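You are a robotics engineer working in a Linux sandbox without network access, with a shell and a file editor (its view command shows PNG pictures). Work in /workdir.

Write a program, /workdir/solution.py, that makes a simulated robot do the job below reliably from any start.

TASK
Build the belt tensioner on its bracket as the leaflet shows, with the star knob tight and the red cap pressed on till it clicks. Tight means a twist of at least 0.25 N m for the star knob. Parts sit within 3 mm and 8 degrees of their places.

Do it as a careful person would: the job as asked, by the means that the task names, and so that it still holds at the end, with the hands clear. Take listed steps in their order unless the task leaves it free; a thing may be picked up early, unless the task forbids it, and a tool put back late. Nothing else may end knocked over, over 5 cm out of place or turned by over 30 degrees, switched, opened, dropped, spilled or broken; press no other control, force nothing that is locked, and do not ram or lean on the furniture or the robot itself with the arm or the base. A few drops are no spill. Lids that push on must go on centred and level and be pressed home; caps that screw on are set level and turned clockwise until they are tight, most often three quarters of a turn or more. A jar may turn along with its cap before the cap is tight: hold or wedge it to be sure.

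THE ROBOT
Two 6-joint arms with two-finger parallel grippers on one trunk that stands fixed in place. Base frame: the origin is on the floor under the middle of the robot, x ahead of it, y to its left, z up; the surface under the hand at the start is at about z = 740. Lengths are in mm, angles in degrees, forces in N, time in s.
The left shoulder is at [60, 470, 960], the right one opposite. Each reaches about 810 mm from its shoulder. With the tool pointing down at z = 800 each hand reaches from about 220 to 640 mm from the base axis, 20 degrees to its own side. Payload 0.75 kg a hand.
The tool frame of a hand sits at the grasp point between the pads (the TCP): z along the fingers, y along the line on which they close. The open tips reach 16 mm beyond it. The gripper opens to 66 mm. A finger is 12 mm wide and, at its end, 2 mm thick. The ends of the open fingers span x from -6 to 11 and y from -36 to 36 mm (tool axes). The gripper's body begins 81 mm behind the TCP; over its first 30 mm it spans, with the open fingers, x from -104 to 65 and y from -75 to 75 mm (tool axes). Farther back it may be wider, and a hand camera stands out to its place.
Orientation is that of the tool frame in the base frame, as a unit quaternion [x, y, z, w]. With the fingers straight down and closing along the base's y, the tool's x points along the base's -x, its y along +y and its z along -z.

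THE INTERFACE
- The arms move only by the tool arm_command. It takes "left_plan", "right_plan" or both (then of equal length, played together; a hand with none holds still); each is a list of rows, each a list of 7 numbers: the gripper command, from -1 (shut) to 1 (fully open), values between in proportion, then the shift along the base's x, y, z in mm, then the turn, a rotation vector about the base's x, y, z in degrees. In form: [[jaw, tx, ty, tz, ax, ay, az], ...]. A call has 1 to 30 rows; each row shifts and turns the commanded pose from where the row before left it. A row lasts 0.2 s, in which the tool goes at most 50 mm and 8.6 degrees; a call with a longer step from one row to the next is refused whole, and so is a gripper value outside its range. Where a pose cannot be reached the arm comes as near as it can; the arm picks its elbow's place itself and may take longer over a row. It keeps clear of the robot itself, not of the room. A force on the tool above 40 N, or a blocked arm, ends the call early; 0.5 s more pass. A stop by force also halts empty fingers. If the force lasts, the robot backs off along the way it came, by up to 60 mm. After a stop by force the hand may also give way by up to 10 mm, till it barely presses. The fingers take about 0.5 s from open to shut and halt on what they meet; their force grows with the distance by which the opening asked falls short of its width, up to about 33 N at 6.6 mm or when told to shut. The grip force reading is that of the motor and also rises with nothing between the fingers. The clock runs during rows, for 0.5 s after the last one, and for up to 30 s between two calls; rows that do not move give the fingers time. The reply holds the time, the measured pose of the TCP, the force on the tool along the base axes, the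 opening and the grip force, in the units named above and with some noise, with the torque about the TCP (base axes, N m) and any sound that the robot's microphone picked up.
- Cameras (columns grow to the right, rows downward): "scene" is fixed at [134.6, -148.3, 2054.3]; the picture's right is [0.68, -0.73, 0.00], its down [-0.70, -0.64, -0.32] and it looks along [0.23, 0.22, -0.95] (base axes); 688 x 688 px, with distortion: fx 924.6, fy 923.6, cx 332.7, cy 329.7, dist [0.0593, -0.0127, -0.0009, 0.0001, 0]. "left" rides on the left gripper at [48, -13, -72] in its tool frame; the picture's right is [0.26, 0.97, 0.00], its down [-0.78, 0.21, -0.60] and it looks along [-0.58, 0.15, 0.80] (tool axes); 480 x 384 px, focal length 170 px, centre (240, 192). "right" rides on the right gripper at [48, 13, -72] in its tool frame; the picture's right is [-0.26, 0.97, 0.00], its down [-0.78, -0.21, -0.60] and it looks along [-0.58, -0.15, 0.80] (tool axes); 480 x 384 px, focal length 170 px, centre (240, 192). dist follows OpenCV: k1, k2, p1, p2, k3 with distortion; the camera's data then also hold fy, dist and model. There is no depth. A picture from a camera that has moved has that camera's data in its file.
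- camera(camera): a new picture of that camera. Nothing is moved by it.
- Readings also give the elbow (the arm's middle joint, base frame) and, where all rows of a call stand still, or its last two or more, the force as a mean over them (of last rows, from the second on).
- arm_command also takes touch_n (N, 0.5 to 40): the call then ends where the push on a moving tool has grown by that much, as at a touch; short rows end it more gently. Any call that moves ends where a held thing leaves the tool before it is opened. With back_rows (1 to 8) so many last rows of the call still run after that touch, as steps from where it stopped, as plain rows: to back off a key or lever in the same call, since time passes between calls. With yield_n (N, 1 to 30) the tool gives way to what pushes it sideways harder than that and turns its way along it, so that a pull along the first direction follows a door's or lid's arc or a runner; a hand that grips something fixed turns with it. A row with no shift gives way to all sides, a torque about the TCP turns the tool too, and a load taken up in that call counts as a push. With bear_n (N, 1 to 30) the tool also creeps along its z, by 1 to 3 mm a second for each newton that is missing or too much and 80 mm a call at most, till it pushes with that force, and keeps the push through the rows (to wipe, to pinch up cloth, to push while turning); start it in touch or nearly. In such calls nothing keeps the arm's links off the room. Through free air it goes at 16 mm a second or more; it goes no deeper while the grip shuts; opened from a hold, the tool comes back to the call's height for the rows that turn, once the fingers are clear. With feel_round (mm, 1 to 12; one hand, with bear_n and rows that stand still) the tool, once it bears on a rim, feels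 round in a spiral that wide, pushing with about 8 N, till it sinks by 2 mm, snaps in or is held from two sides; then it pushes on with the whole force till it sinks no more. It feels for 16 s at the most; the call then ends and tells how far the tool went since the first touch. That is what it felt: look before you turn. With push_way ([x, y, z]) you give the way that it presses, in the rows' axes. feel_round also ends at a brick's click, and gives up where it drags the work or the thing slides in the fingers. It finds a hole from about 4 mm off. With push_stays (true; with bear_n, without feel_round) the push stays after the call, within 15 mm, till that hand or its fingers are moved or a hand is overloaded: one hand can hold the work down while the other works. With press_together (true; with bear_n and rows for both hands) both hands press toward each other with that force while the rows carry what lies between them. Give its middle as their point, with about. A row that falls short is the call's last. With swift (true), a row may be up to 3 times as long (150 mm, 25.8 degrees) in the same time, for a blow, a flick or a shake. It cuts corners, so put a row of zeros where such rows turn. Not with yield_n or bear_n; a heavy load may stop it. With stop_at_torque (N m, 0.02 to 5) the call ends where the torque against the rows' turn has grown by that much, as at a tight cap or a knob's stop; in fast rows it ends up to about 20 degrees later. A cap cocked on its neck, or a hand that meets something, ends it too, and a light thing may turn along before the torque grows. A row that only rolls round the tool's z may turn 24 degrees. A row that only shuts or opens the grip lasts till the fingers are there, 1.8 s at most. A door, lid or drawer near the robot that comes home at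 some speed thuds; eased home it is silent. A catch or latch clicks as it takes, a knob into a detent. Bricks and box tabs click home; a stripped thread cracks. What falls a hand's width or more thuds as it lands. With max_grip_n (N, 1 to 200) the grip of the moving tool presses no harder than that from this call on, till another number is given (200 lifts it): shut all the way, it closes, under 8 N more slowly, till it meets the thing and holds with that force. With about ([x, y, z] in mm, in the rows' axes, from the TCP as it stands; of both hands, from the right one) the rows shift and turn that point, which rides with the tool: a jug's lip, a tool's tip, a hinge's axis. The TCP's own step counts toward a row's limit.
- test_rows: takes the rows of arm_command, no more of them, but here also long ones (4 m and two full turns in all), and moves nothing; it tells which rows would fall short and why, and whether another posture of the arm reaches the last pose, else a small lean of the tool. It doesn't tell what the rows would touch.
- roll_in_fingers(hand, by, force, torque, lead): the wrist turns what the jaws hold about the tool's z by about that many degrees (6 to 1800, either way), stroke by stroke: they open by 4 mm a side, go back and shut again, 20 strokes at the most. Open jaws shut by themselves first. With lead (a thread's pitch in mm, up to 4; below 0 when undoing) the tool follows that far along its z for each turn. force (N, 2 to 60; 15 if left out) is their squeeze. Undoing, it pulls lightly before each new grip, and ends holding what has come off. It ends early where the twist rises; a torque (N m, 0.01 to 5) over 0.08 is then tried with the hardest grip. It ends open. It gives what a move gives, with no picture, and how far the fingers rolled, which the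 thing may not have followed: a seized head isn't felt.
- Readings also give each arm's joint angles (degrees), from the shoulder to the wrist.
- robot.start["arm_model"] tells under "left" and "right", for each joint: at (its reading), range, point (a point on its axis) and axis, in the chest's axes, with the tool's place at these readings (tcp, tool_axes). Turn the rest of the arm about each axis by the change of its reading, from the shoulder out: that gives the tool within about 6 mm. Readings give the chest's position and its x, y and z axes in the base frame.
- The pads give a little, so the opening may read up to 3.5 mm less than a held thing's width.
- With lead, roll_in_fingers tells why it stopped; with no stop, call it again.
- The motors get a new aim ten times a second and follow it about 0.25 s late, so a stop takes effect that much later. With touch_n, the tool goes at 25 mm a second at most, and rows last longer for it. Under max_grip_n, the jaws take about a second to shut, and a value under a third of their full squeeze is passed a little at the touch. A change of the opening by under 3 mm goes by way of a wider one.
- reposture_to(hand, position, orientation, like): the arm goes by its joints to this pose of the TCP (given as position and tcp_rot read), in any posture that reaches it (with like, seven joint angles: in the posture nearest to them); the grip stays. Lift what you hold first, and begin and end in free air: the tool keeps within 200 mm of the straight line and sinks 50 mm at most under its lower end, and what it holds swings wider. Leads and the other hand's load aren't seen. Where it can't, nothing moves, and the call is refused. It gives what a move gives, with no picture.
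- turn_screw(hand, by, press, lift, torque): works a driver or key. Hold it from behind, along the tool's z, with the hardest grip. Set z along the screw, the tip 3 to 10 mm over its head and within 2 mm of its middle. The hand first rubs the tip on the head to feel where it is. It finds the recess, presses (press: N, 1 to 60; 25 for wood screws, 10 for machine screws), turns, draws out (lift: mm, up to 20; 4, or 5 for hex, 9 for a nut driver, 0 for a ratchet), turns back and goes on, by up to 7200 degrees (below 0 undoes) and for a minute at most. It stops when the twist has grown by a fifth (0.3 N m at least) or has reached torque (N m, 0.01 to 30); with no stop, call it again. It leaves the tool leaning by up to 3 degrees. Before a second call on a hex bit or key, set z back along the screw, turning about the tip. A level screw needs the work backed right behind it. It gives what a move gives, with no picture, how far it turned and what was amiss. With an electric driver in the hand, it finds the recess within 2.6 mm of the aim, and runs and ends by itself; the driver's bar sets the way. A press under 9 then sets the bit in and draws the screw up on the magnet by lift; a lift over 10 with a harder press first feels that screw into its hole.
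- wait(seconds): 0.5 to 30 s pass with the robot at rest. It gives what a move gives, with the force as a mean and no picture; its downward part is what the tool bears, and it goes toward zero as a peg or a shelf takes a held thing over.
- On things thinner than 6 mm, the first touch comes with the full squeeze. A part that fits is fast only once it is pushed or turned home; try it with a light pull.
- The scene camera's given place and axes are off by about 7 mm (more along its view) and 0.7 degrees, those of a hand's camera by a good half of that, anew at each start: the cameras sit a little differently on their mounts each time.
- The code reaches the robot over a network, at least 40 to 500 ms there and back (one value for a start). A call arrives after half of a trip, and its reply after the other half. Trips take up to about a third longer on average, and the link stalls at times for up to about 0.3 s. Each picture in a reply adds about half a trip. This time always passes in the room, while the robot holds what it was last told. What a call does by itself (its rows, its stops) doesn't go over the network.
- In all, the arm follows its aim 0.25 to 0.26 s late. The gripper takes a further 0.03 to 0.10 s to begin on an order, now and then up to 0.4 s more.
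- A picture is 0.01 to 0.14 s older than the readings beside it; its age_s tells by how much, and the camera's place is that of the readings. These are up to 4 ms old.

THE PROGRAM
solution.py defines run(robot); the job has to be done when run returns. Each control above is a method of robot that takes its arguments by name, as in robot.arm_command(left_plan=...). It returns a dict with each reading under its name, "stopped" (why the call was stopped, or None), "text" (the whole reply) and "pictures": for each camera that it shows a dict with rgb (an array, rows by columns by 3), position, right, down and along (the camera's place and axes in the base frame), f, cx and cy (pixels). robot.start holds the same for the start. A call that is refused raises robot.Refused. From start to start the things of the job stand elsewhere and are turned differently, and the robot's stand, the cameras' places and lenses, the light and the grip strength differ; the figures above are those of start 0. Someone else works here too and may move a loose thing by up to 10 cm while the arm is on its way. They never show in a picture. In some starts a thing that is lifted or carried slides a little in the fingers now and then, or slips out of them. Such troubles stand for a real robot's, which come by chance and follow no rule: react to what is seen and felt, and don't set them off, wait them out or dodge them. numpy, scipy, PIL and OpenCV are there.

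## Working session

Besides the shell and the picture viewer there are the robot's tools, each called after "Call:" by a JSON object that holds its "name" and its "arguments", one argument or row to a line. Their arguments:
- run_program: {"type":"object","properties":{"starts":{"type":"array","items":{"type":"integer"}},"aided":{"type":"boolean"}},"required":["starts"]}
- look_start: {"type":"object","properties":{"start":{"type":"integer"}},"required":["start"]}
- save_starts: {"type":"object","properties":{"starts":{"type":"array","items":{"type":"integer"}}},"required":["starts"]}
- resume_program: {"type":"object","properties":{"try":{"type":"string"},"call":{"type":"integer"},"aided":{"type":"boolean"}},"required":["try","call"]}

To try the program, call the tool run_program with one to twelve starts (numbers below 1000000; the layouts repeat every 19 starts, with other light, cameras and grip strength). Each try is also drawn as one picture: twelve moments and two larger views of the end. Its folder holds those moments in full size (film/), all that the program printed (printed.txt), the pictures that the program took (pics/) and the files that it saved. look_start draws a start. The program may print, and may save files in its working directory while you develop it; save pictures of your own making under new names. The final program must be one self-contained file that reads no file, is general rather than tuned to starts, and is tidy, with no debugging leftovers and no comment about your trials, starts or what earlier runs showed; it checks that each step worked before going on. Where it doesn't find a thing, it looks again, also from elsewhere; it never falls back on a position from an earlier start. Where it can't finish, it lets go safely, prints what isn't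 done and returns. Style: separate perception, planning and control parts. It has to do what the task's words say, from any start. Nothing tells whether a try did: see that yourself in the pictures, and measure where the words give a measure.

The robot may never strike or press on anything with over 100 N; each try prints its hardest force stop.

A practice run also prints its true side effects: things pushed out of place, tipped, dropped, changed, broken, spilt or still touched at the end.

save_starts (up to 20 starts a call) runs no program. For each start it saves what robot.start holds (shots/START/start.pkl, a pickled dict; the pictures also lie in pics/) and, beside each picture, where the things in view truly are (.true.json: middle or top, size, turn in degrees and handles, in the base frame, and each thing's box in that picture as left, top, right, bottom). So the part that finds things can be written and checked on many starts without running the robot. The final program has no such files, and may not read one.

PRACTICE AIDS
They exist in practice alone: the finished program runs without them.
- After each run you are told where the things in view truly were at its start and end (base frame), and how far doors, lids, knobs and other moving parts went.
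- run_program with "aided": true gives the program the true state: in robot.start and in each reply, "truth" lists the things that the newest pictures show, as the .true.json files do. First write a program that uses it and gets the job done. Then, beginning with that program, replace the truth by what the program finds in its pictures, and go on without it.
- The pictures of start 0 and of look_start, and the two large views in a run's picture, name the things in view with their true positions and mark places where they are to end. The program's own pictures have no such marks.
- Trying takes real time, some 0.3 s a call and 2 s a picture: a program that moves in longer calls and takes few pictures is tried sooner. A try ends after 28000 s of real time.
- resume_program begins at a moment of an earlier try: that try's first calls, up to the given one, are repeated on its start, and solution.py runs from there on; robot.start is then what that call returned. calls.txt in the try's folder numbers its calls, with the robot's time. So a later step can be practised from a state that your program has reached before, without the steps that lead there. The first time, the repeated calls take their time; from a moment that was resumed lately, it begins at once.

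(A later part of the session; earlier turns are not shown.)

```bash
cd /workdir && wc -l src/* && cat src/90_job*
```

```text
   21 src/00_header.py
   77 src/10_geometry.py
  113 src/20_things.py
   89 src/30_robot.py
  209 src/40_pictures.py
  253 src/45_edges.py
   88 src/50_calibration.py
  122 src/55_sight.py
  245 src/60_planning.py
  211 src/70_control.py
  116 src/80_scout.py
  128 src/85_carry.py
  252 src/90_job.py
 1924 total
# =====================================================================================
# The job: mounting the parts
# =====================================================================================

TIGHT = 0.25  # N m
MOST_TURN = 2700.0  # well beyond the length of the knob's thread
LIGHT_PUSH, HARD_PUSH = 10.0, 24.0  # how far the command may lie beyond a loose part, and beyond the cap
MOST_PROUD = 3.0  # how far above its seat a part may seem to be
ATTEMPTS = 8  # at one step


class Job:
    def __init__(self, robot):
        self.bench, self.sounds = Bench(), []
        self.hands = [Hand(robot, name, self.sounds) for name in ("left", "right")]
        self.carried_for = None  # the last step whose part has been on its way to its post
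        self.scout = Scout(robot, self.hands, self.bench)
        self.porter = Porter(self.scout)

    def able_hands(self):
        return [hand for hand in self.hands if hand.calibrated]

    def clicked(self):
        """Whether the cap was heard to click home, and not to come off again."""
        return [sound for sound in self.sounds if sound in ("snap", "click", "pop")][-1:] in (["snap"], ["click"])

    def take_aim(self, hand, step, goal):
        """Measures the held part and its post in one picture; gives the part's goal anew."""
        sight, mounted = hand.look(), self.bench.mounted
        sight.gauge_bracket(self.bench.bracket, hulls_of(mounted + [hand.held]))
        note('bracket', fits(), difference(sight.tool @ hand.hold, hand.held.frame)[:3])
        self.porter.check_hold(hand, sight)
        if step.on_axle:
            self.gauge_arm(sight, mounted[2:] + [hand.held])
        return pose(self.bench.place_of(step)[:3, 3], goal[:3, :3])

    def gauge_arm(self, sight, hiding):
        arm = self.bench.mounted[1]
        frame = sight.measure(arm, EDGES_OF, (0.5, 0.5, 0.2, 0.1, 0.1, 0.7), hiding=hulls_of(hiding))
        note('arm', fits(), None if frame is None else difference(frame, arm.frame))
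        if frame is not None:
            arm.frame = levelled(frame, arm.position[2])

    def lower(self, hand, goal, entry, floor):
        """Lets the held part down its post, wiggling it where it sticks; tells whether it got down."""
        part = hand.held
        level = shifted(hand.tool, np.r_[goal[:2, 3], 0.0] - part.position)
        steer, stalls, height = 0.4 * (part.position[:2] - goal[:2, 3]), 0, part.position[2]
        for count in range(30):
            before, off = part.position[2], apart(goal[:3, 3], part.position)
            if before < floor + 1.2 + min(3.0, 1.5 * stalls) or stalls > 5:
                break
            aiming = count < 4 and before > entry + 2.5 and off > 1.0 and not stalls
            stride = 3.0 if aiming else 14.0 if before < entry - 5 and not stalls else 8.0
            centre = np.r_[steer, max(before - stride, floor - 4.5) - 0.5 * stalls]
            wiggle = [rot_z(angle)[:, 0] * (0.4 + 0.4 * stalls) for angle in range(0, 360, 60) if stalls]
            for aside in wiggle:
                hand.queue_lines([shifted(level, centre + aside)], 3.0)
            hand.push([shifted(level, centre)], 3.0)
            steer = np.clip(steer + 0.5 * (goal[:2, 3] - part.position[:2]), -4.0, 4.0)
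            stalls = stalls + 1 if height - part.position[2] < 1.0 and not aiming else 0
            height = min(height, part.position[2])
            note('down', centre[2] - floor, part.position - np.r_[goal[:2, 3], floor], hand.force)
        return part.position[2] < floor + 5.0

    def start_thread(self, hand, goal):
        """Turns the knob on the stud's end; tells whether it then holds against a light pull."""
        turned = [nudged(hand.tool, np.r_[-5.0 * UP, -angle * UP], goal[:3, 3])
                  for angle in np.linspace(0.0, CATCH_TURN, 7)]
        hand.push(turned, 6.0)
        before = hand.tool
        hand.push([shifted(before, 9.0 * UP)], 3.0)
        note('pull', hand.tool[2, 3] - before[2, 3], hand.force)
        return hand.tool[2, 3] - before[2, 3] < 4.5

    def press(self, hand, most):
        """Pushes down ever harder, till the cap clicks or the hand is that far behind its command."""
        start = hand.tool
        for push in np.arange(6.0, 90.0, 3.0):
            if self.clicked() or push - (start[2, 3] - hand.tool[2, 3]) > most:
                break
            if not hand.push([shifted(start, -push * UP)], 3.0):
                break
            note('press', push, hand.tool[:3, 3] - start[:3, 3], hand.force)

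    def seat(self, hand, step, goal):
        """Brings the held part down its post and lets go of it."""
        part = hand.held
        floor = BENCH + {KNOB: STUD_TOP - 0.5, CAP: step.seat + 1.5}.get(step.kind, step.seat + step.fall)

        def tool_over(height):
            return shifted(goal, (step.entry + height - step.seat) * UP) @ inverse(hand.hold)

        hand.travel(hand.calibration.joints(tool_over(19.0)), self.bench.posts())
        goal = self.take_aim(hand, step, goal)
        for attempt in range(6):
            hand.settle(tool_over(8.0), 3.0, 6.0)
            goal = self.take_aim(hand, step, goal)
            off = difference(part.frame, goal)
            if attempt % 2 == 0 and max(length(off[:2]), length(off[3:5])) > 2.5:
                continue
            note('off', difference(part.frame, goal))
            snapshot('aligned')
            if self.lower(hand, goal, BENCH + step.entry, floor) and (step.kind is not KNOB
                                                                      or self.start_thread(hand, goal)):
                break
            hand.queue_slack()
            hand.queue_rise(BENCH + step.entry + 9 - part.position[2])
            hand.send()
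        else:
            raise Trouble(f"the {step.kind.name} does not go on")
        if step.kind is CAP:
            self.press(hand, HARD_PUSH)
        self.porter.release(hand, max(step.entry + BENCH - floor, step.kind.height) - hand.grip.handle.floor + 12)
        part.frame = levelled(pose(goal[:3, 3], part.frame[:3, :3]), goal[2, 3])
        return part

    def tighten(self, knob):
        """Turns the knob down stroke by stroke, till the twist stays well above that of running free."""
        grips = plan_stroke(self.able_hands(), knob, self.bench.posts(knob))
        if not grips:
            raise Trouble("no hand can turn the star knob")
        hand, turned, twists, tight = grips[0].hand, 0.0, [], 0
        note('stroke', hand.name, grips[0].lean, len(grips))
        self.scout.engage(hand)
        posts = np.vstack([self.bench.posts(knob), (*knob.position[:2], KNOB.radius, BENCH + STUD_TOP + KNOB.height)])
        hand.travel(hand.calibration.joints(shifted(grips[0].tool(knob.frame), 30.0 * UP)), posts)
        hand.look().gauge_bracket(self.bench.bracket, hulls_of(self.bench.mounted + [knob]))
        note('bracket', fits())
        while tight < 3 and turned < MOST_TURN:
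            proud = max(0.0, BENCH + STUD_TOP - 0.5 - THREAD_PITCH * turned / 360 - knob.position[2])
            deeper = min(4.0, max(0.0, turned - 1900.0) / 100)
            tools = [shifted(grip.tool(knob.frame), (proud - deeper) * UP) for grip in grips]
            hand.queue_slack()
            hand.queue_gap(KNOB.handle.width + 15.0, 2)
            if turned:
                hand.queue_lines(tools[::-1])
            hand.settle(tools[0], 2.5, 10.0, 2)
            hand.queue_gap(0.0, 2)
            free = float(np.median(twists[:5])) if twists else 0.05
            piece = len(tools) if turned + 10 * len(tools) < 1400 and twists[-1:] < [free + 0.13] else 3
            for first in range(1, len(tools), piece):
                hand.push(tools[first:first + piece], ROW_SHIFT)
                turned += 10 * len(tools[first:first + piece])
                twists.append(hand.twist(knob.position))
                note('turned', turned, twists[-1], hand.gap, hand.force, difference(hand.tool, tools[:first + piece][-1]))
                if hand.gap < KNOB.handle.width - 7:
                    raise Trouble("the star knob is not on the stud")
                tight += twists[-1] > min(free, 0.1) + TIGHT
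                if tight == 3:
                    break
        self.porter.release(hand, 30.0)
        if tight < 3:
            raise Trouble("the star knob does not get tight")

    def standing_proud(self, part, step):
        """How far a part that has been let go stands above its seat, or None if it is not seen on its post."""
        hand = min(self.able_hands(), key=lambda hand: hand.distance(part.position) + 200 * hand.parked)
        post = cylinder_points(0.0, 0.0, POST_RADIUS, step.entry - step.seat - step.kind.height)
        hiding = [part.position + step.kind.height * UP + post] * int(post[-1, 2] > 0)
        spread = (0.6, 0.6, 8.0, 5.0 if step.kind is ARM else 1.0, 1.0, 0.01 if step.kind.round else 10.0)
        turns = [yaw * UP for yaw in ((-15, 0, 15, 30) if step.kind is KNOB else (0,))]
        for height, short in ((60.0, 90.0), (50.0, 50.0)):
            sight = self.scout.look_at(hand, part.middle, step.entry + height, short)
            sight.gauge_bracket(self.bench.bracket, hulls_of(self.bench.mounted + [part]))
            for lift in np.arange(0.0, step.entry - step.seat + 1, 12.0):
                lifted = Part(part.kind, shifted(part.frame, lift * UP))
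                frame = sight.measure(lifted, MOUNTED_EDGES_OF, spread, 8, turns, [] if lift else hiding)
                note('seated', fits(2), None if frame is None else difference(frame, part.frame), truth_of(part.kind.name))
                if frame is not None and frame[2, 3] > part.position[2] - 5:
                    return Part(part.kind, frame).middle[2] - part.middle[2]
        return None

    def tamp(self, part, step, proud):
        """Presses a part down its post with the fingertips; gives how proud it then feels."""
        grip = plan_press(self.able_hands(), part, self.bench.posts(part))
        if not grip:
            raise Trouble(f"no hand can press on the {part.kind.name}")
        hand, tool = grip.hand, grip.tool(part.frame)
        above = max(proud, step.entry - step.seat - part.kind.height)
        self.scout.engage(hand)
        hand.queue_gap(grip.handle.width)
        hand.travel(hand.calibration.joints(shifted(tool, (above + 30) * UP)), self.bench.posts(part))
        hand.look().gauge_bracket(self.bench.bracket, hulls_of(self.bench.mounted + [part]))
        for height in above, proud:
            hand.settle(shifted(tool, (height + 4) * UP), 1.2, 8.0)
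        self.press(hand, HARD_PUSH if part.kind is CAP else LIGHT_PUSH)
        proud = hand.tool[2, 3] - tool[2, 3]
        note('EVENT tamped', proud)
        self.porter.release(hand, above - proud + 20)
        return proud

    def mount(self, step):
        """Gets a step's part onto its post, unless it is there already, and makes sure that it is home."""
        part = Part(step.kind, self.bench.place_of(step))
        if self.carried_for is not step or self.standing_proud(part, step) is None:
            hand, goal = self.porter.fetch(step)
            self.carried_for = step
            self.sounds.clear()
            part = self.seat(hand, step, goal)
        if step.kind is KNOB:
            snapshot('tighten')
            self.tighten(part)
        proud = self.standing_proud(part, step) or 0.0  # unseen, it counts as felt on its way down
        if step.kind is CAP and not self.clicked():
            self.tamp(part, step, proud)
            if not self.clicked():
                raise Trouble("the retaining cap has not clicked")
        if step.kind not in (KNOB, CAP) and proud > MOST_PROUD and self.tamp(part, step, proud) > MOST_PROUD:
            raise Trouble(f"the {step.kind.name} is stuck on its post")
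        self.bench.mount(part)

    def make_safe(self, hand):
        """Ends a hand's push, lifts it and puts down what it holds."""
        for _ in range(ATTEMPTS):
            with contextlib.suppress(Trouble):
                hand.mishaps.append(hand.joints)
                hand.drop_queue()
                hand.queue_slack()
                if not hand.held:
                    hand.queue_gap(min(FULL_GAP, hand.gap + 17.0), 2)
                hand.queue_rise(20.0)
                hand.send()
                if hand.held:
                    self.porter.put_down(hand, plan_set_down(hand, self.bench.posts()))
                return

    def run(self):
        troubles = collections.Counter()
        while len(self.bench.mounted) < len(STEPS) and ATTEMPTS not in troubles.values():
            step = STEPS[len(self.bench.mounted)]
            snapshot(step.kind.name)
            try:
                self.scout.survey()
                self.mount(step)
            except Trouble as trouble:
                print(f"Trouble: {trouble}.")
                snapshot('trouble')
                troubles[step] += 1
                self.bench.refuted.clear()
                for hand in self.hands:
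                    if not hand.parked:
                        self.make_safe(hand)
        for hand in self.hands:
            with contextlib.suppress(Trouble):
                self.scout.park(hand)
        undone = [step.kind.name for step in STEPS[len(self.bench.mounted):]]
        print(f"Not done: fitting the {', '.join(undone)}." if undone else "The tensioner is built.")


def run(robot):
    Job(robot).run()
```

```bash
cd /workdir && cat src/70_control*
```

```text
# =====================================================================================
# Control
# =====================================================================================

DROOP = np.array([0.0, 1.4, 0.7, 0.0, 0.3, 0.0])  # how far joints hang behind their command
STICTION = np.array([0.1, 0.9, 0.3, 0.12, 0.2, 0.12])  # how far friction holds them back
TAKE_UP = np.array([0.12, 0.15, 0.45, 0.4, 0.5, 0.4])  # the turn over which friction builds up
SCATTER = np.array([0.05, 0.12, 0.15, 0.1, 0.12, 0.1])  # how much their place of rest varies
ROW_SHIFT, ROW_TURN, MOST_ROWS = 46.0, 8.4, 30
CARRYING_PACE = 24.0  # mm in a row


class Trouble(Exception):
    """A step did not work."""


class Lag:
    """Learns, joint by joint, how far an arm comes to rest from its command: by a bias and by friction."""

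    def __init__(self):
        self.sizes = np.c_[np.zeros(6), STICTION]
        self.doubt = np.array([np.diag([0.0, (0.05 + 0.15 * size) ** 2]) for size in STICTION])
        self.drag = np.zeros(6)  # the share of its friction that each joint has taken up, and which way

    def command_for(self, joints):
        return joints - DROOP * gravity_loads(joints) + self.sizes[:, 0] + self.sizes[:, 1] * self.drag

    def moved(self, change):
        self.drag = np.clip(self.drag + change / TAKE_UP, -1.0, 1.0)
        self.doubt[:, 0, 0] += 0.003 * abs(change).max()

    def forget(self):
        self.drag = np.zeros(6)
        self.doubt[:, 0, 0] += 0.3

    def learn(self, command, joints):
        self.doubt[:, 0, 0] += 0.5 * SCATTER ** 2
        way = np.c_[np.ones(6), self.drag]
        spread = np.einsum("jab,jb->ja", self.doubt, way)
        gain = spread / ((spread * way).sum(1) + SCATTER ** 2)[:, None]
        self.sizes += gain * (command - self.command_for(joints))[:, None]
        self.sizes[:, 1] = np.clip(self.sizes[:, 1], 0.5 * STICTION, STICTION + 0.3)
        self.doubt -= gain[:, :, None] * spread[:, None, :]


class Hand:
    """One arm with its gripper and camera. Moves are queued as rows and then sent."""

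    def __init__(self, robot, name, sounds):
        self.robot, self.name, self.sounds = robot, name, sounds
        shoulder = np.add(robot.start["arm_model"][name]["point"][1], robot.start["chest position"])
        self.linkage = Linkage(shoulder.round())
        self.calibration = Calibration(self.linkage, Camera.of(robot.start["pictures"][name]))
        self.calibrated = self.pressing = self.parked = False
        self.held = self.grip = None  # the part in the fingers, and how it was taken
        self.hold = self.first_hold = None  # its frame in the tool's: now, and when it was taken
        self.mishaps = []  # the postures in which something went wrong
        self.jaw, self.rows = 1.0, []
        self.lag, self.misreading = Lag(), np.zeros(6)
        self._read(robot.start)
        self._assume_command()

    @property
    def tool(self):
        return self.calibration.tool(self.joints)

    def distance(self, point):
        return apart(point, self.linkage.shoulder)

    def inward(self, point):
        """The level direction from a point toward the shoulder."""
        return np.r_[(self.linkage.shoulder - point)[:2], 0.0] / self.distance(point)

    def twist(self, point):
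        """The torque on the tool about the vertical through a point, in N m."""
        return self.moment[2] + np.cross(self.tool[:3, 3] - point, self.force)[2] / 1000

    def _read(self, reply):
        self.reading = pose(reply[f"{self.name}_position"],
                            Rotation.from_quat(reply[f"{self.name}_tcp_rot"]).as_matrix())
        self.gap = reply[f"{self.name}_finger_gap"]
        self.force, self.moment = reply[f"{self.name}_force"], reply[f"{self.name}_moment"]
        self.joints = np.delete(reply[f"{self.name}_joint angles"], 2)
        self.sounds += re.findall(r"[a-z]+", str(reply.get("heard") or ""))
        self._locate()

    def _locate(self):
        joints = self.linkage.joints(nudged(self.reading, self.misreading))
        if joints is not None and abs(joints - self.joints).max() < 10:
            self.joints = joints
        if not self.pressing:
            self.aim = self.joints
        if self.held:
            self.held.frame = self.tool @ self.hold

    def _assume_command(self):
        self.lag.forget()
        self.aim = self.joints
        self.command = self.sent = self.lag.command_for(self.joints)

    def look(self):
        reply = self.robot.camera(camera=self.name)
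        picture = Picture(reply["pictures"][self.name])
        self.misreading = difference(picture.camera.frame @ inverse(self.linkage.mount), self.reading)
        self._locate()
        return Sight(picture, self.calibration, self.joints, self.gap)

    def _queue_commands(self, commands, pace):
        """Cuts a path of commanded joint angles into as few rows as the pace allows."""
        path = [self.command]
        for command in commands:
            count = int(abs(command - path[-1]).max() / min(0.5, pace / 40)) + 2
            path += list(np.linspace(path[-1], command, count)[1:])
        tools = [self.linkage.tool(joints) for joints in path]
        start = tools[0]
        for here, ahead in zip(tools[1:], tools[2:] + [None]):
            if ahead is None or (np.linalg.norm(difference(ahead, start).reshape(2, 3), axis=1) > (pace, ROW_TURN)).any():
                step, start = difference(here, start), here
                if abs(step).max() > 1e-4:
                    self.rows.append([self.jaw, *step.tolist()])
        self.command = path[-1]

    def queue(self, route, pace=ROW_SHIFT):
        """Queues a move through the given joint readings; a slow one first takes up the friction."""
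        commands = []
        for joints in route:
            self.lag.moved(joints - self.aim)
            if not commands and pace < CARRYING_PACE:
                self._queue_commands([self.lag.command_for(self.aim)], ROW_SHIFT)
            commands.append(self.lag.command_for(joints))
            self.aim = joints
        self._queue_commands(commands, pace)

    def queue_lines(self, tools, pace=ROW_SHIFT):
        """Queues straight moves of the tool from pose to pose."""
        route, start = [self.aim], self.calibration.tool(self.aim)
        for tool in tools:
            way = difference(tool, start)
            count = int(max(length(way[:3]) / 20, length(way[3:]) / 8)) + 1
            for step in range(1, count + 1):
                joints = self.calibration.joints(nudged(start, way * step / count))
                if joints is None or abs(joints[5]) > 174.5 or abs(joints - route[-1]).max() > 60:
                    raise Trouble(f"the {self.name} hand cannot go straight on from here")
                route.append(joints)
            start = tool
        self.queue(route[1:], pace)

    def queue_rise(self, height):
        try:
            self.queue_lines([shifted(self.calibration.tool(self.aim), height * UP)], 14.0)
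        except Trouble:
            self.queue([self.aim + height * RAISE], 14.0)

    def queue_gap(self, gap, rows=0):
        self.jaw = float(np.clip(2 * gap / FULL_GAP - 1, -1.0, 1.0))
        self.rows += [[self.jaw] + [0.0] * 6 for _ in range(rows)]

    def queue_slack(self):
        """Takes the command back to where the hand is, so that it presses no more."""
        self.aim, self.lag.drag, self.pressing = self.joints, np.zeros(6), False
        self._queue_commands([self.lag.command_for(self.joints)], ROW_SHIFT)

    def drop_queue(self):
        self.rows, self.command = [], self.sent

    def send(self):
        """Plays the queued rows; tells whether they ran to their end."""
        rows, self.rows, self.sent = self.rows or [[self.jaw] + [0.0] * 6], [], self.command
        for first in range(0, len(rows), MOST_ROWS):
            try:
                reply = self.robot.arm_command(**{f"{self.name}_plan": rows[first:first + MOST_ROWS]})
            except self.robot.Refused as refusal:
                self._assume_command()
                raise Trouble(f"the {self.name} arm refused a move: {refusal}") from refusal
            self._read(reply)
            stopped = bool(reply["stopped"]) or any("out of reach" in key for key in reply)
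            dropped = self.held and self.gap < self.grip.handle.width - 7
            if stopped or dropped:
                self._assume_command()
            if dropped:
                name, self.held = self.held.kind.name, None
                raise Trouble(f"the {name} has slipped out of the fingers")
            if stopped:
                return False
        if not self.pressing:
            self.lag.learn(self.command, self.joints)
        return True

    def travel(self, joints, posts):
        """Goes over everything to the given joint readings."""
        if joints is None or (joints < JOINT_LOW - 3).any() or (joints > JOINT_HIGH + 3).any():
            raise Trouble(f"the {self.name} hand cannot reach there")
        route = plan_route(self, joints, posts)
        for leg in (route[:1], route[1:], [joints]):
            self.queue(leg, CARRYING_PACE if self.held else ROW_SHIFT)
        self.send()
        if abs(joints - self.joints).max() > 6:
            raise Trouble(f"the {self.name} arm was stopped on its way")

    def settle(self, tool, tolerance, pace, tries=4):
        """Moves straight to a pose, again and again till the tool is there."""
        for _ in range(tries):
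            self.queue_lines([tool], pace)
            if not self.send() or length(tool[:3, 3] - self.tool[:3, 3]) < tolerance:
                break

    def push(self, tools, pace):
        """Commands poses that the hand may be kept from; tells whether that went without a stop."""
        self.queue_lines(tools, pace)
        self.pressing = True
        return self.send()
```

```bash
cd /workdir && cat src/00_header.py src/10_geometry.py src/20_things.py src/30_robot.py
```

```text
"""Builds the belt tensioner on its bracket, in the order of the leaflet.

Perception finds the parts by colour and measures them by fitting their edges. Each hand
calibrates its joints and its camera on the bracket and on its own fingers.
Planning chooses the hand, the lean of the tool and paths that clear everything on the bench.
Control moves the soft, sticky arms and keeps track of where they have really got to.
The job picks, aligns, seats and checks each part, tightens the knob and presses the cap home.
"""

import collections
import contextlib
import functools
import itertools
import math
import re
from dataclasses import dataclass, replace

import cv2
import numpy as np
from scipy import linalg, ndimage
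from scipy.spatial.transform import Rotation
# =====================================================================================
# Geometry helpers (lengths in mm, angles in degrees, poses as 4 x 4 matrices)
# =====================================================================================

UP = np.array([0.0, 0.0, 1.0])


def turn(vector):
    return Rotation.from_rotvec(vector, degrees=True).as_matrix()


def turn_vector(matrix):
    return Rotation.from_matrix(matrix[:3, :3]).as_rotvec(degrees=True)


def rot_y(angle):
    c, s = math.cos(math.radians(angle)), math.sin(math.radians(angle))
    return np.array([[c, 0.0, s], [0.0, 1.0, 0.0], [-s, 0.0, c]])


def rot_z(angle):
    c, s = math.cos(math.radians(angle)), math.sin(math.radians(angle))
    return np.array([[c, -s, 0.0], [s, c, 0.0], [0.0, 0.0, 1.0]])


def pose(position=(0, 0, 0), rotation=None):
    result = np.eye(4)
    result[:3, 3] = position
    if rotation is not None:
        result[:3, :3] = rotation
    return result


def inverse(frame):
    return pose(-frame[:3, :3].T @ frame[:3, 3], frame[:3, :3].T)


def apply(frame, points):
    return np.asarray(points, float) @ frame[:3, :3].T + frame[:3, 3]


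def shifted(frame, shift):
    return pose(frame[:3, 3] + shift, frame[:3, :3])


def nudged(frame, step, pivot=None):
    """The frame shifted by step[:3] and turned by step[3:6] about the pivot, in outer axes."""
    pivot = frame[:3, 3] if pivot is None else pivot
    rotation = turn(step[3:6])
    return pose(pivot + step[:3] + rotation @ (frame[:3, 3] - pivot), rotation @ frame[:3, :3])


def difference(frame, other):
    """The step that nudges other onto frame."""
    return np.r_[frame[:3, 3] - other[:3, 3], turn_vector(frame[:3, :3] @ other[:3, :3].T)]


def length(vector):
    return float(np.linalg.norm(vector))


def apart(point, other):
    """The distance between two points as seen from above."""
    return length(np.subtract(point[:2], other[:2]))


def heading(vector):
    return math.degrees(math.atan2(vector[1], vector[0]))


def wrapped(angle, period=360.0):
    return (angle + period / 2) % period - period / 2


def levelled(frame, z):
    """The frame set upright at the height z."""
    return pose((frame[0, 3], frame[1, 3], z), rot_z(heading(frame[:3, 0])))
# =====================================================================================
# The things of the job
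# =====================================================================================

BENCH = 740.0
WORK_AREA = (190.0, 810.0, -620.0, 640.0)  # x from, x to, y from, y to
LEAFLET_WIDTH, CARTON_WIDTH, CARTON_HEIGHT = 400.0, 150.0, 130.0

# The bracket's frame lies on the bench under the stud, square to the robot.
PLATE_X, PLATE_Y, PLATE_TOP = (-45.0, 45.0), (-130.0, 40.0), 10.0
STUD_TOP, PIN_TOP, COLLAR_TOP, AXLE_TOP = 43.8, 24.0, 15.5, 78.5
POST_RADIUS, THREAD_PITCH = 6.0, 1.25

# The tensioner arm's frame lies under its pivot hole, with x toward the axle.
ARM_X, ARM_THICKNESS, ARM_YAW = (-19.0, 108.0), 13.6, -90.0
PIN_AT, AXLE_AT = 42.0, 90.0


@dataclass(frozen=True)
class Handle:
    """Where the fingers take a part."""
    width: float
    floor: float  # how far the fingertips stay above the part's foot
    depth: float = 3.2  # how far up the fingers the middle of the grip lies
    at: float = 0.0  # its place along the part's x
    yaw_step: int = 12  # the turn from one way of taking it to the next
    toll: float = 0.0  # how much worse it is than the best handle
    play: float = 18.0  # how much wider the fingers open

    @property
    def opening(self):
        return min(FULL_GAP, self.width + self.play)

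    def sparing(self):
        """The same hold with the very tips and with little play, for want of reach or of room."""
        return replace(self, floor=self.floor + 2.0, depth=1.0, play=10.0, toll=self.toll + 3.0,
                       yaw_step=self.yaw_step // 3)


@dataclass(frozen=True)
class Kind:
    """A kind of part. Its frame lies in the middle of its foot."""
    name: str
    radius: float
    height: float
    handle: Handle
    round: bool = True


BUSH = Kind("flanged bush", 16.0, 19.0, Handle(19.0, 8.0))
ARM = Kind("tensioner arm", 17.0, ARM_THICKNESS, Handle(34.0, 0.0, 4.5, 54.0, 180), False)
WASHER = Kind("clamp washer", 17.0, 8.0, Handle(34.0, 0.0))
KNOB = Kind("star knob", 19.0, 23.0, Handle(36.0, 10.0, 5.0, 0.0, 30), False)
SPACER = Kind("axle spacer", 9.5, 10.0, Handle(19.0, 0.0))
BEARING = Kind("sealed bearing", 16.0, 10.0, Handle(32.0, 1.2))
IDLER = Kind("flanged idler", 28.0, 30.0, Handle(56.0, 17.5, 10.0))
CAP = Kind("retaining cap", 13.0, 15.0, Handle(26.0, 3.5))
BAR_HANDLES = [ARM.handle, replace(ARM.handle, at=38.0, toll=0.8), replace(ARM.handle, at=22.0, toll=2.0),
               replace(ARM.handle, at=8.0, toll=4.0)]
AXLE_HANDLE = Handle(2 * POST_RADIUS, 28.0, 7.0, AXLE_AT, toll=3.0)


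@dataclass(frozen=True)
class Step:
    """A part goes down a post; the heights are those of its foot over the bench."""
    kind: Kind
    entry: float
    seat: float
    fall: float = 0.0  # the last stretch, where the fingers cannot follow it

    @property
    def on_axle(self):
        return self.entry == AXLE_TOP


STEPS = (Step(BUSH, STUD_TOP, 10.0), Step(ARM, STUD_TOP, COLLAR_TOP), Step(WASHER, STUD_TOP, 29.5),
         Step(KNOB, STUD_TOP, 37.5), Step(SPACER, AXLE_TOP, 29.5), Step(BEARING, AXLE_TOP, 39.5),
         Step(IDLER, AXLE_TOP, 39.5), Step(BEARING, AXLE_TOP, 59.5, 9.0), Step(CAP, AXLE_TOP, 69.5))


@dataclass(eq=False)
class Part:
    kind: Kind
    frame: np.ndarray

    @property
    def position(self):
        return self.frame[:3, 3]

    @property
    def middle(self):
        return apply(self.frame, (self.kind.handle.at, 0.0, self.kind.height / 2))

    def cylinders(self):
        """Cylinders (x, y, radius, top) in the part's frame that together enclose it."""
        if self.kind is not ARM:
            return [(0.0, 0.0, self.kind.radius, self.kind.height)]
        bar = [(x, 0.0, 20.0, ARM_THICKNESS) for x in np.linspace(-6.0, 95.0, 6)]
        return bar + [(AXLE_AT, 0.0, POST_RADIUS, AXLE_TOP - COLLAR_TOP)]

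    def hulls(self):
        """One set of points in the base frame for each of the enclosing cylinders."""
        return [apply(self.frame, cylinder_points(*cylinder)) for cylinder in self.cylinders()]


def cylinder_points(x, y, radius, top, count=12):
    angles = np.linspace(0.0, 2 * math.pi, count, endpoint=False)
    ring = np.c_[x + radius * np.cos(angles), y + radius * np.sin(angles), np.zeros(count)]
    return np.vstack([ring, ring + top * UP])


def hulls_of(parts):
    return [hull for part in parts for hull in part.hulls()]
# =====================================================================================
# The robot's build
# =====================================================================================

UPPER_ARM, FOREARM, TOOL_LENGTH = np.array([59.55, 0.0, 300.0]), 300.0, 199.7
FULL_GAP, TIP_WIDTH = 66.0, 9.5
PINCH = np.array([2.6, 0.0, 15.4])  # where the fingertips meet, in the tool frame

# Sections through a finger: z, x from, x to, inner and outer face beyond half the gap.
FINGER = np.array([(15.5, -2.0, 7.5, 0.0, 2.5), (8.0, -5.0, 9.5, 0.7, 6.0),
                   (0.0, -8.0, 11.0, 1.5, 9.5), (-12.0, -12.0, 14.0, 2.6, 15.0),
                   (-26.0, -17.0, 17.0, 4.0, 22.0), (-42.0, -23.0, 21.0, 5.5, 30.0),
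                   (-58.0, -28.0, 33.0, 5.0, 38.0), (-81.0, -28.0, 28.0, 0.0, 38.0)])
# Boxes (x, y and z spans) round the gripper's body, the hand camera and the block opposite.
HAND_BOXES = (((-38, 38), (-75, 75), (-110, -81)), ((38, 65), (-25, 25), (-90, -66)),
              ((-122, -60), (-25, 25), (-145, -100)))
PLATFORM_FRONT, PLATFORM_TOP = 160.0, 815.0  # the robot's own base
PLATFORM_BERTH = 26.0  # the arms refuse to come closer to it than this


def finger_sections(gap, side):
    """The corners of one finger's sections in the tool frame (sections x 4 x 3)."""
    return np.array([[(x, side * (gap / 2 + y), z) for x in (x0, x1) for y in (y0, y1)]
                     for z, x0, x1, y0, y1 in FINGER])


def box_points(spans, step=16.0):
    return np.array(list(itertools.product(
        *(np.linspace(low, high, int((high - low) / step) + 2) for low, high in spans[:2]), spans[2])))


BODY_POINTS = np.vstack([box_points(box) for box in HAND_BOXES])


@functools.lru_cache(maxsize=32)
def finger_points(gap):
    return np.vstack([finger_sections(gap, side).reshape(-1, 3) for side in (-1, 1)])


def hand_points(gap):
    return np.vstack([BODY_POINTS, finger_points(gap)])


def finger_hulls(tool, gap):
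    return [apply(tool, np.vstack(pair)) for side in (-1, 1)
            for pair in zip(finger_sections(gap, side), finger_sections(gap, side)[1:])]


def tool_at(point, lean, yaw, depth=0.0):
    """The tool's pose with its fingers level on both sides of a point, which lies that deep in them.

    The camera is on the side that yaw points to; a positive lean brings it over the point.
    """
    axes = rot_z(yaw) @ rot_y(180.0 - lean) @ rot_z(180.0)
    return pose(point - axes @ (PINCH - depth * UP), axes)


class Linkage:
    """The nominal kinematics of one arm; the left arm mirrors the right one."""

    def __init__(self, shoulder):
        self.shoulder = np.asarray(shoulder, float)
        self.mirror = -1.0 if shoulder[1] > 0 else 1.0
        self.mount = pose((48.0, 12.8 * self.mirror, -72.3),
                          rot_z(14.85 * self.mirror) @ rot_y(-36.65) @ rot_z(90.0))

    def tool(self, joints):
        waist = rot_z(self.mirror * joints[0])
        forearm = waist @ rot_y(joints[1] + joints[2])
        axes = forearm @ rot_z(self.mirror * joints[3]) @ rot_y(joints[4]) @ rot_z(self.mirror * joints[5])
        elbow = self.shoulder + waist @ rot_y(joints[1]) @ UPPER_ARM
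        return pose(elbow + FOREARM * forearm[:, 2] + TOOL_LENGTH * axes[:, 2], axes)

    def joints(self, tool):
        """The elbow-up joint angles for a tool pose, or None where it is out of reach."""
        wrist = tool[:3, 3] - TOOL_LENGTH * tool[:3, 2] - self.shoulder
        upper = math.hypot(UPPER_ARM[0], UPPER_ARM[2])
        cosine = (wrist @ wrist - upper ** 2 - FOREARM ** 2) / (2 * upper * FOREARM)
        if abs(cosine) > 1:
            return None
        bend, crank = math.acos(cosine), math.atan2(UPPER_ARM[0], UPPER_ARM[2])
        shoulder = math.degrees(math.atan2(math.hypot(wrist[0], wrist[1]), wrist[2]) - crank
                                - math.atan2(FOREARM * math.sin(bend), upper + FOREARM * cosine))
        elbow = math.degrees(bend + crank)
        rest = (rot_z(heading(wrist)) @ rot_y(shoulder + elbow)).T @ tool[:3, :3]
        return np.array([self.mirror * heading(wrist), shoulder, elbow,
                         self.mirror * heading(rest[:, 2]),
                         math.degrees(math.acos(max(-1.0, min(1.0, rest[2, 2])))),
                         self.mirror * heading((-rest[2, 0], rest[2, 1]))])
```

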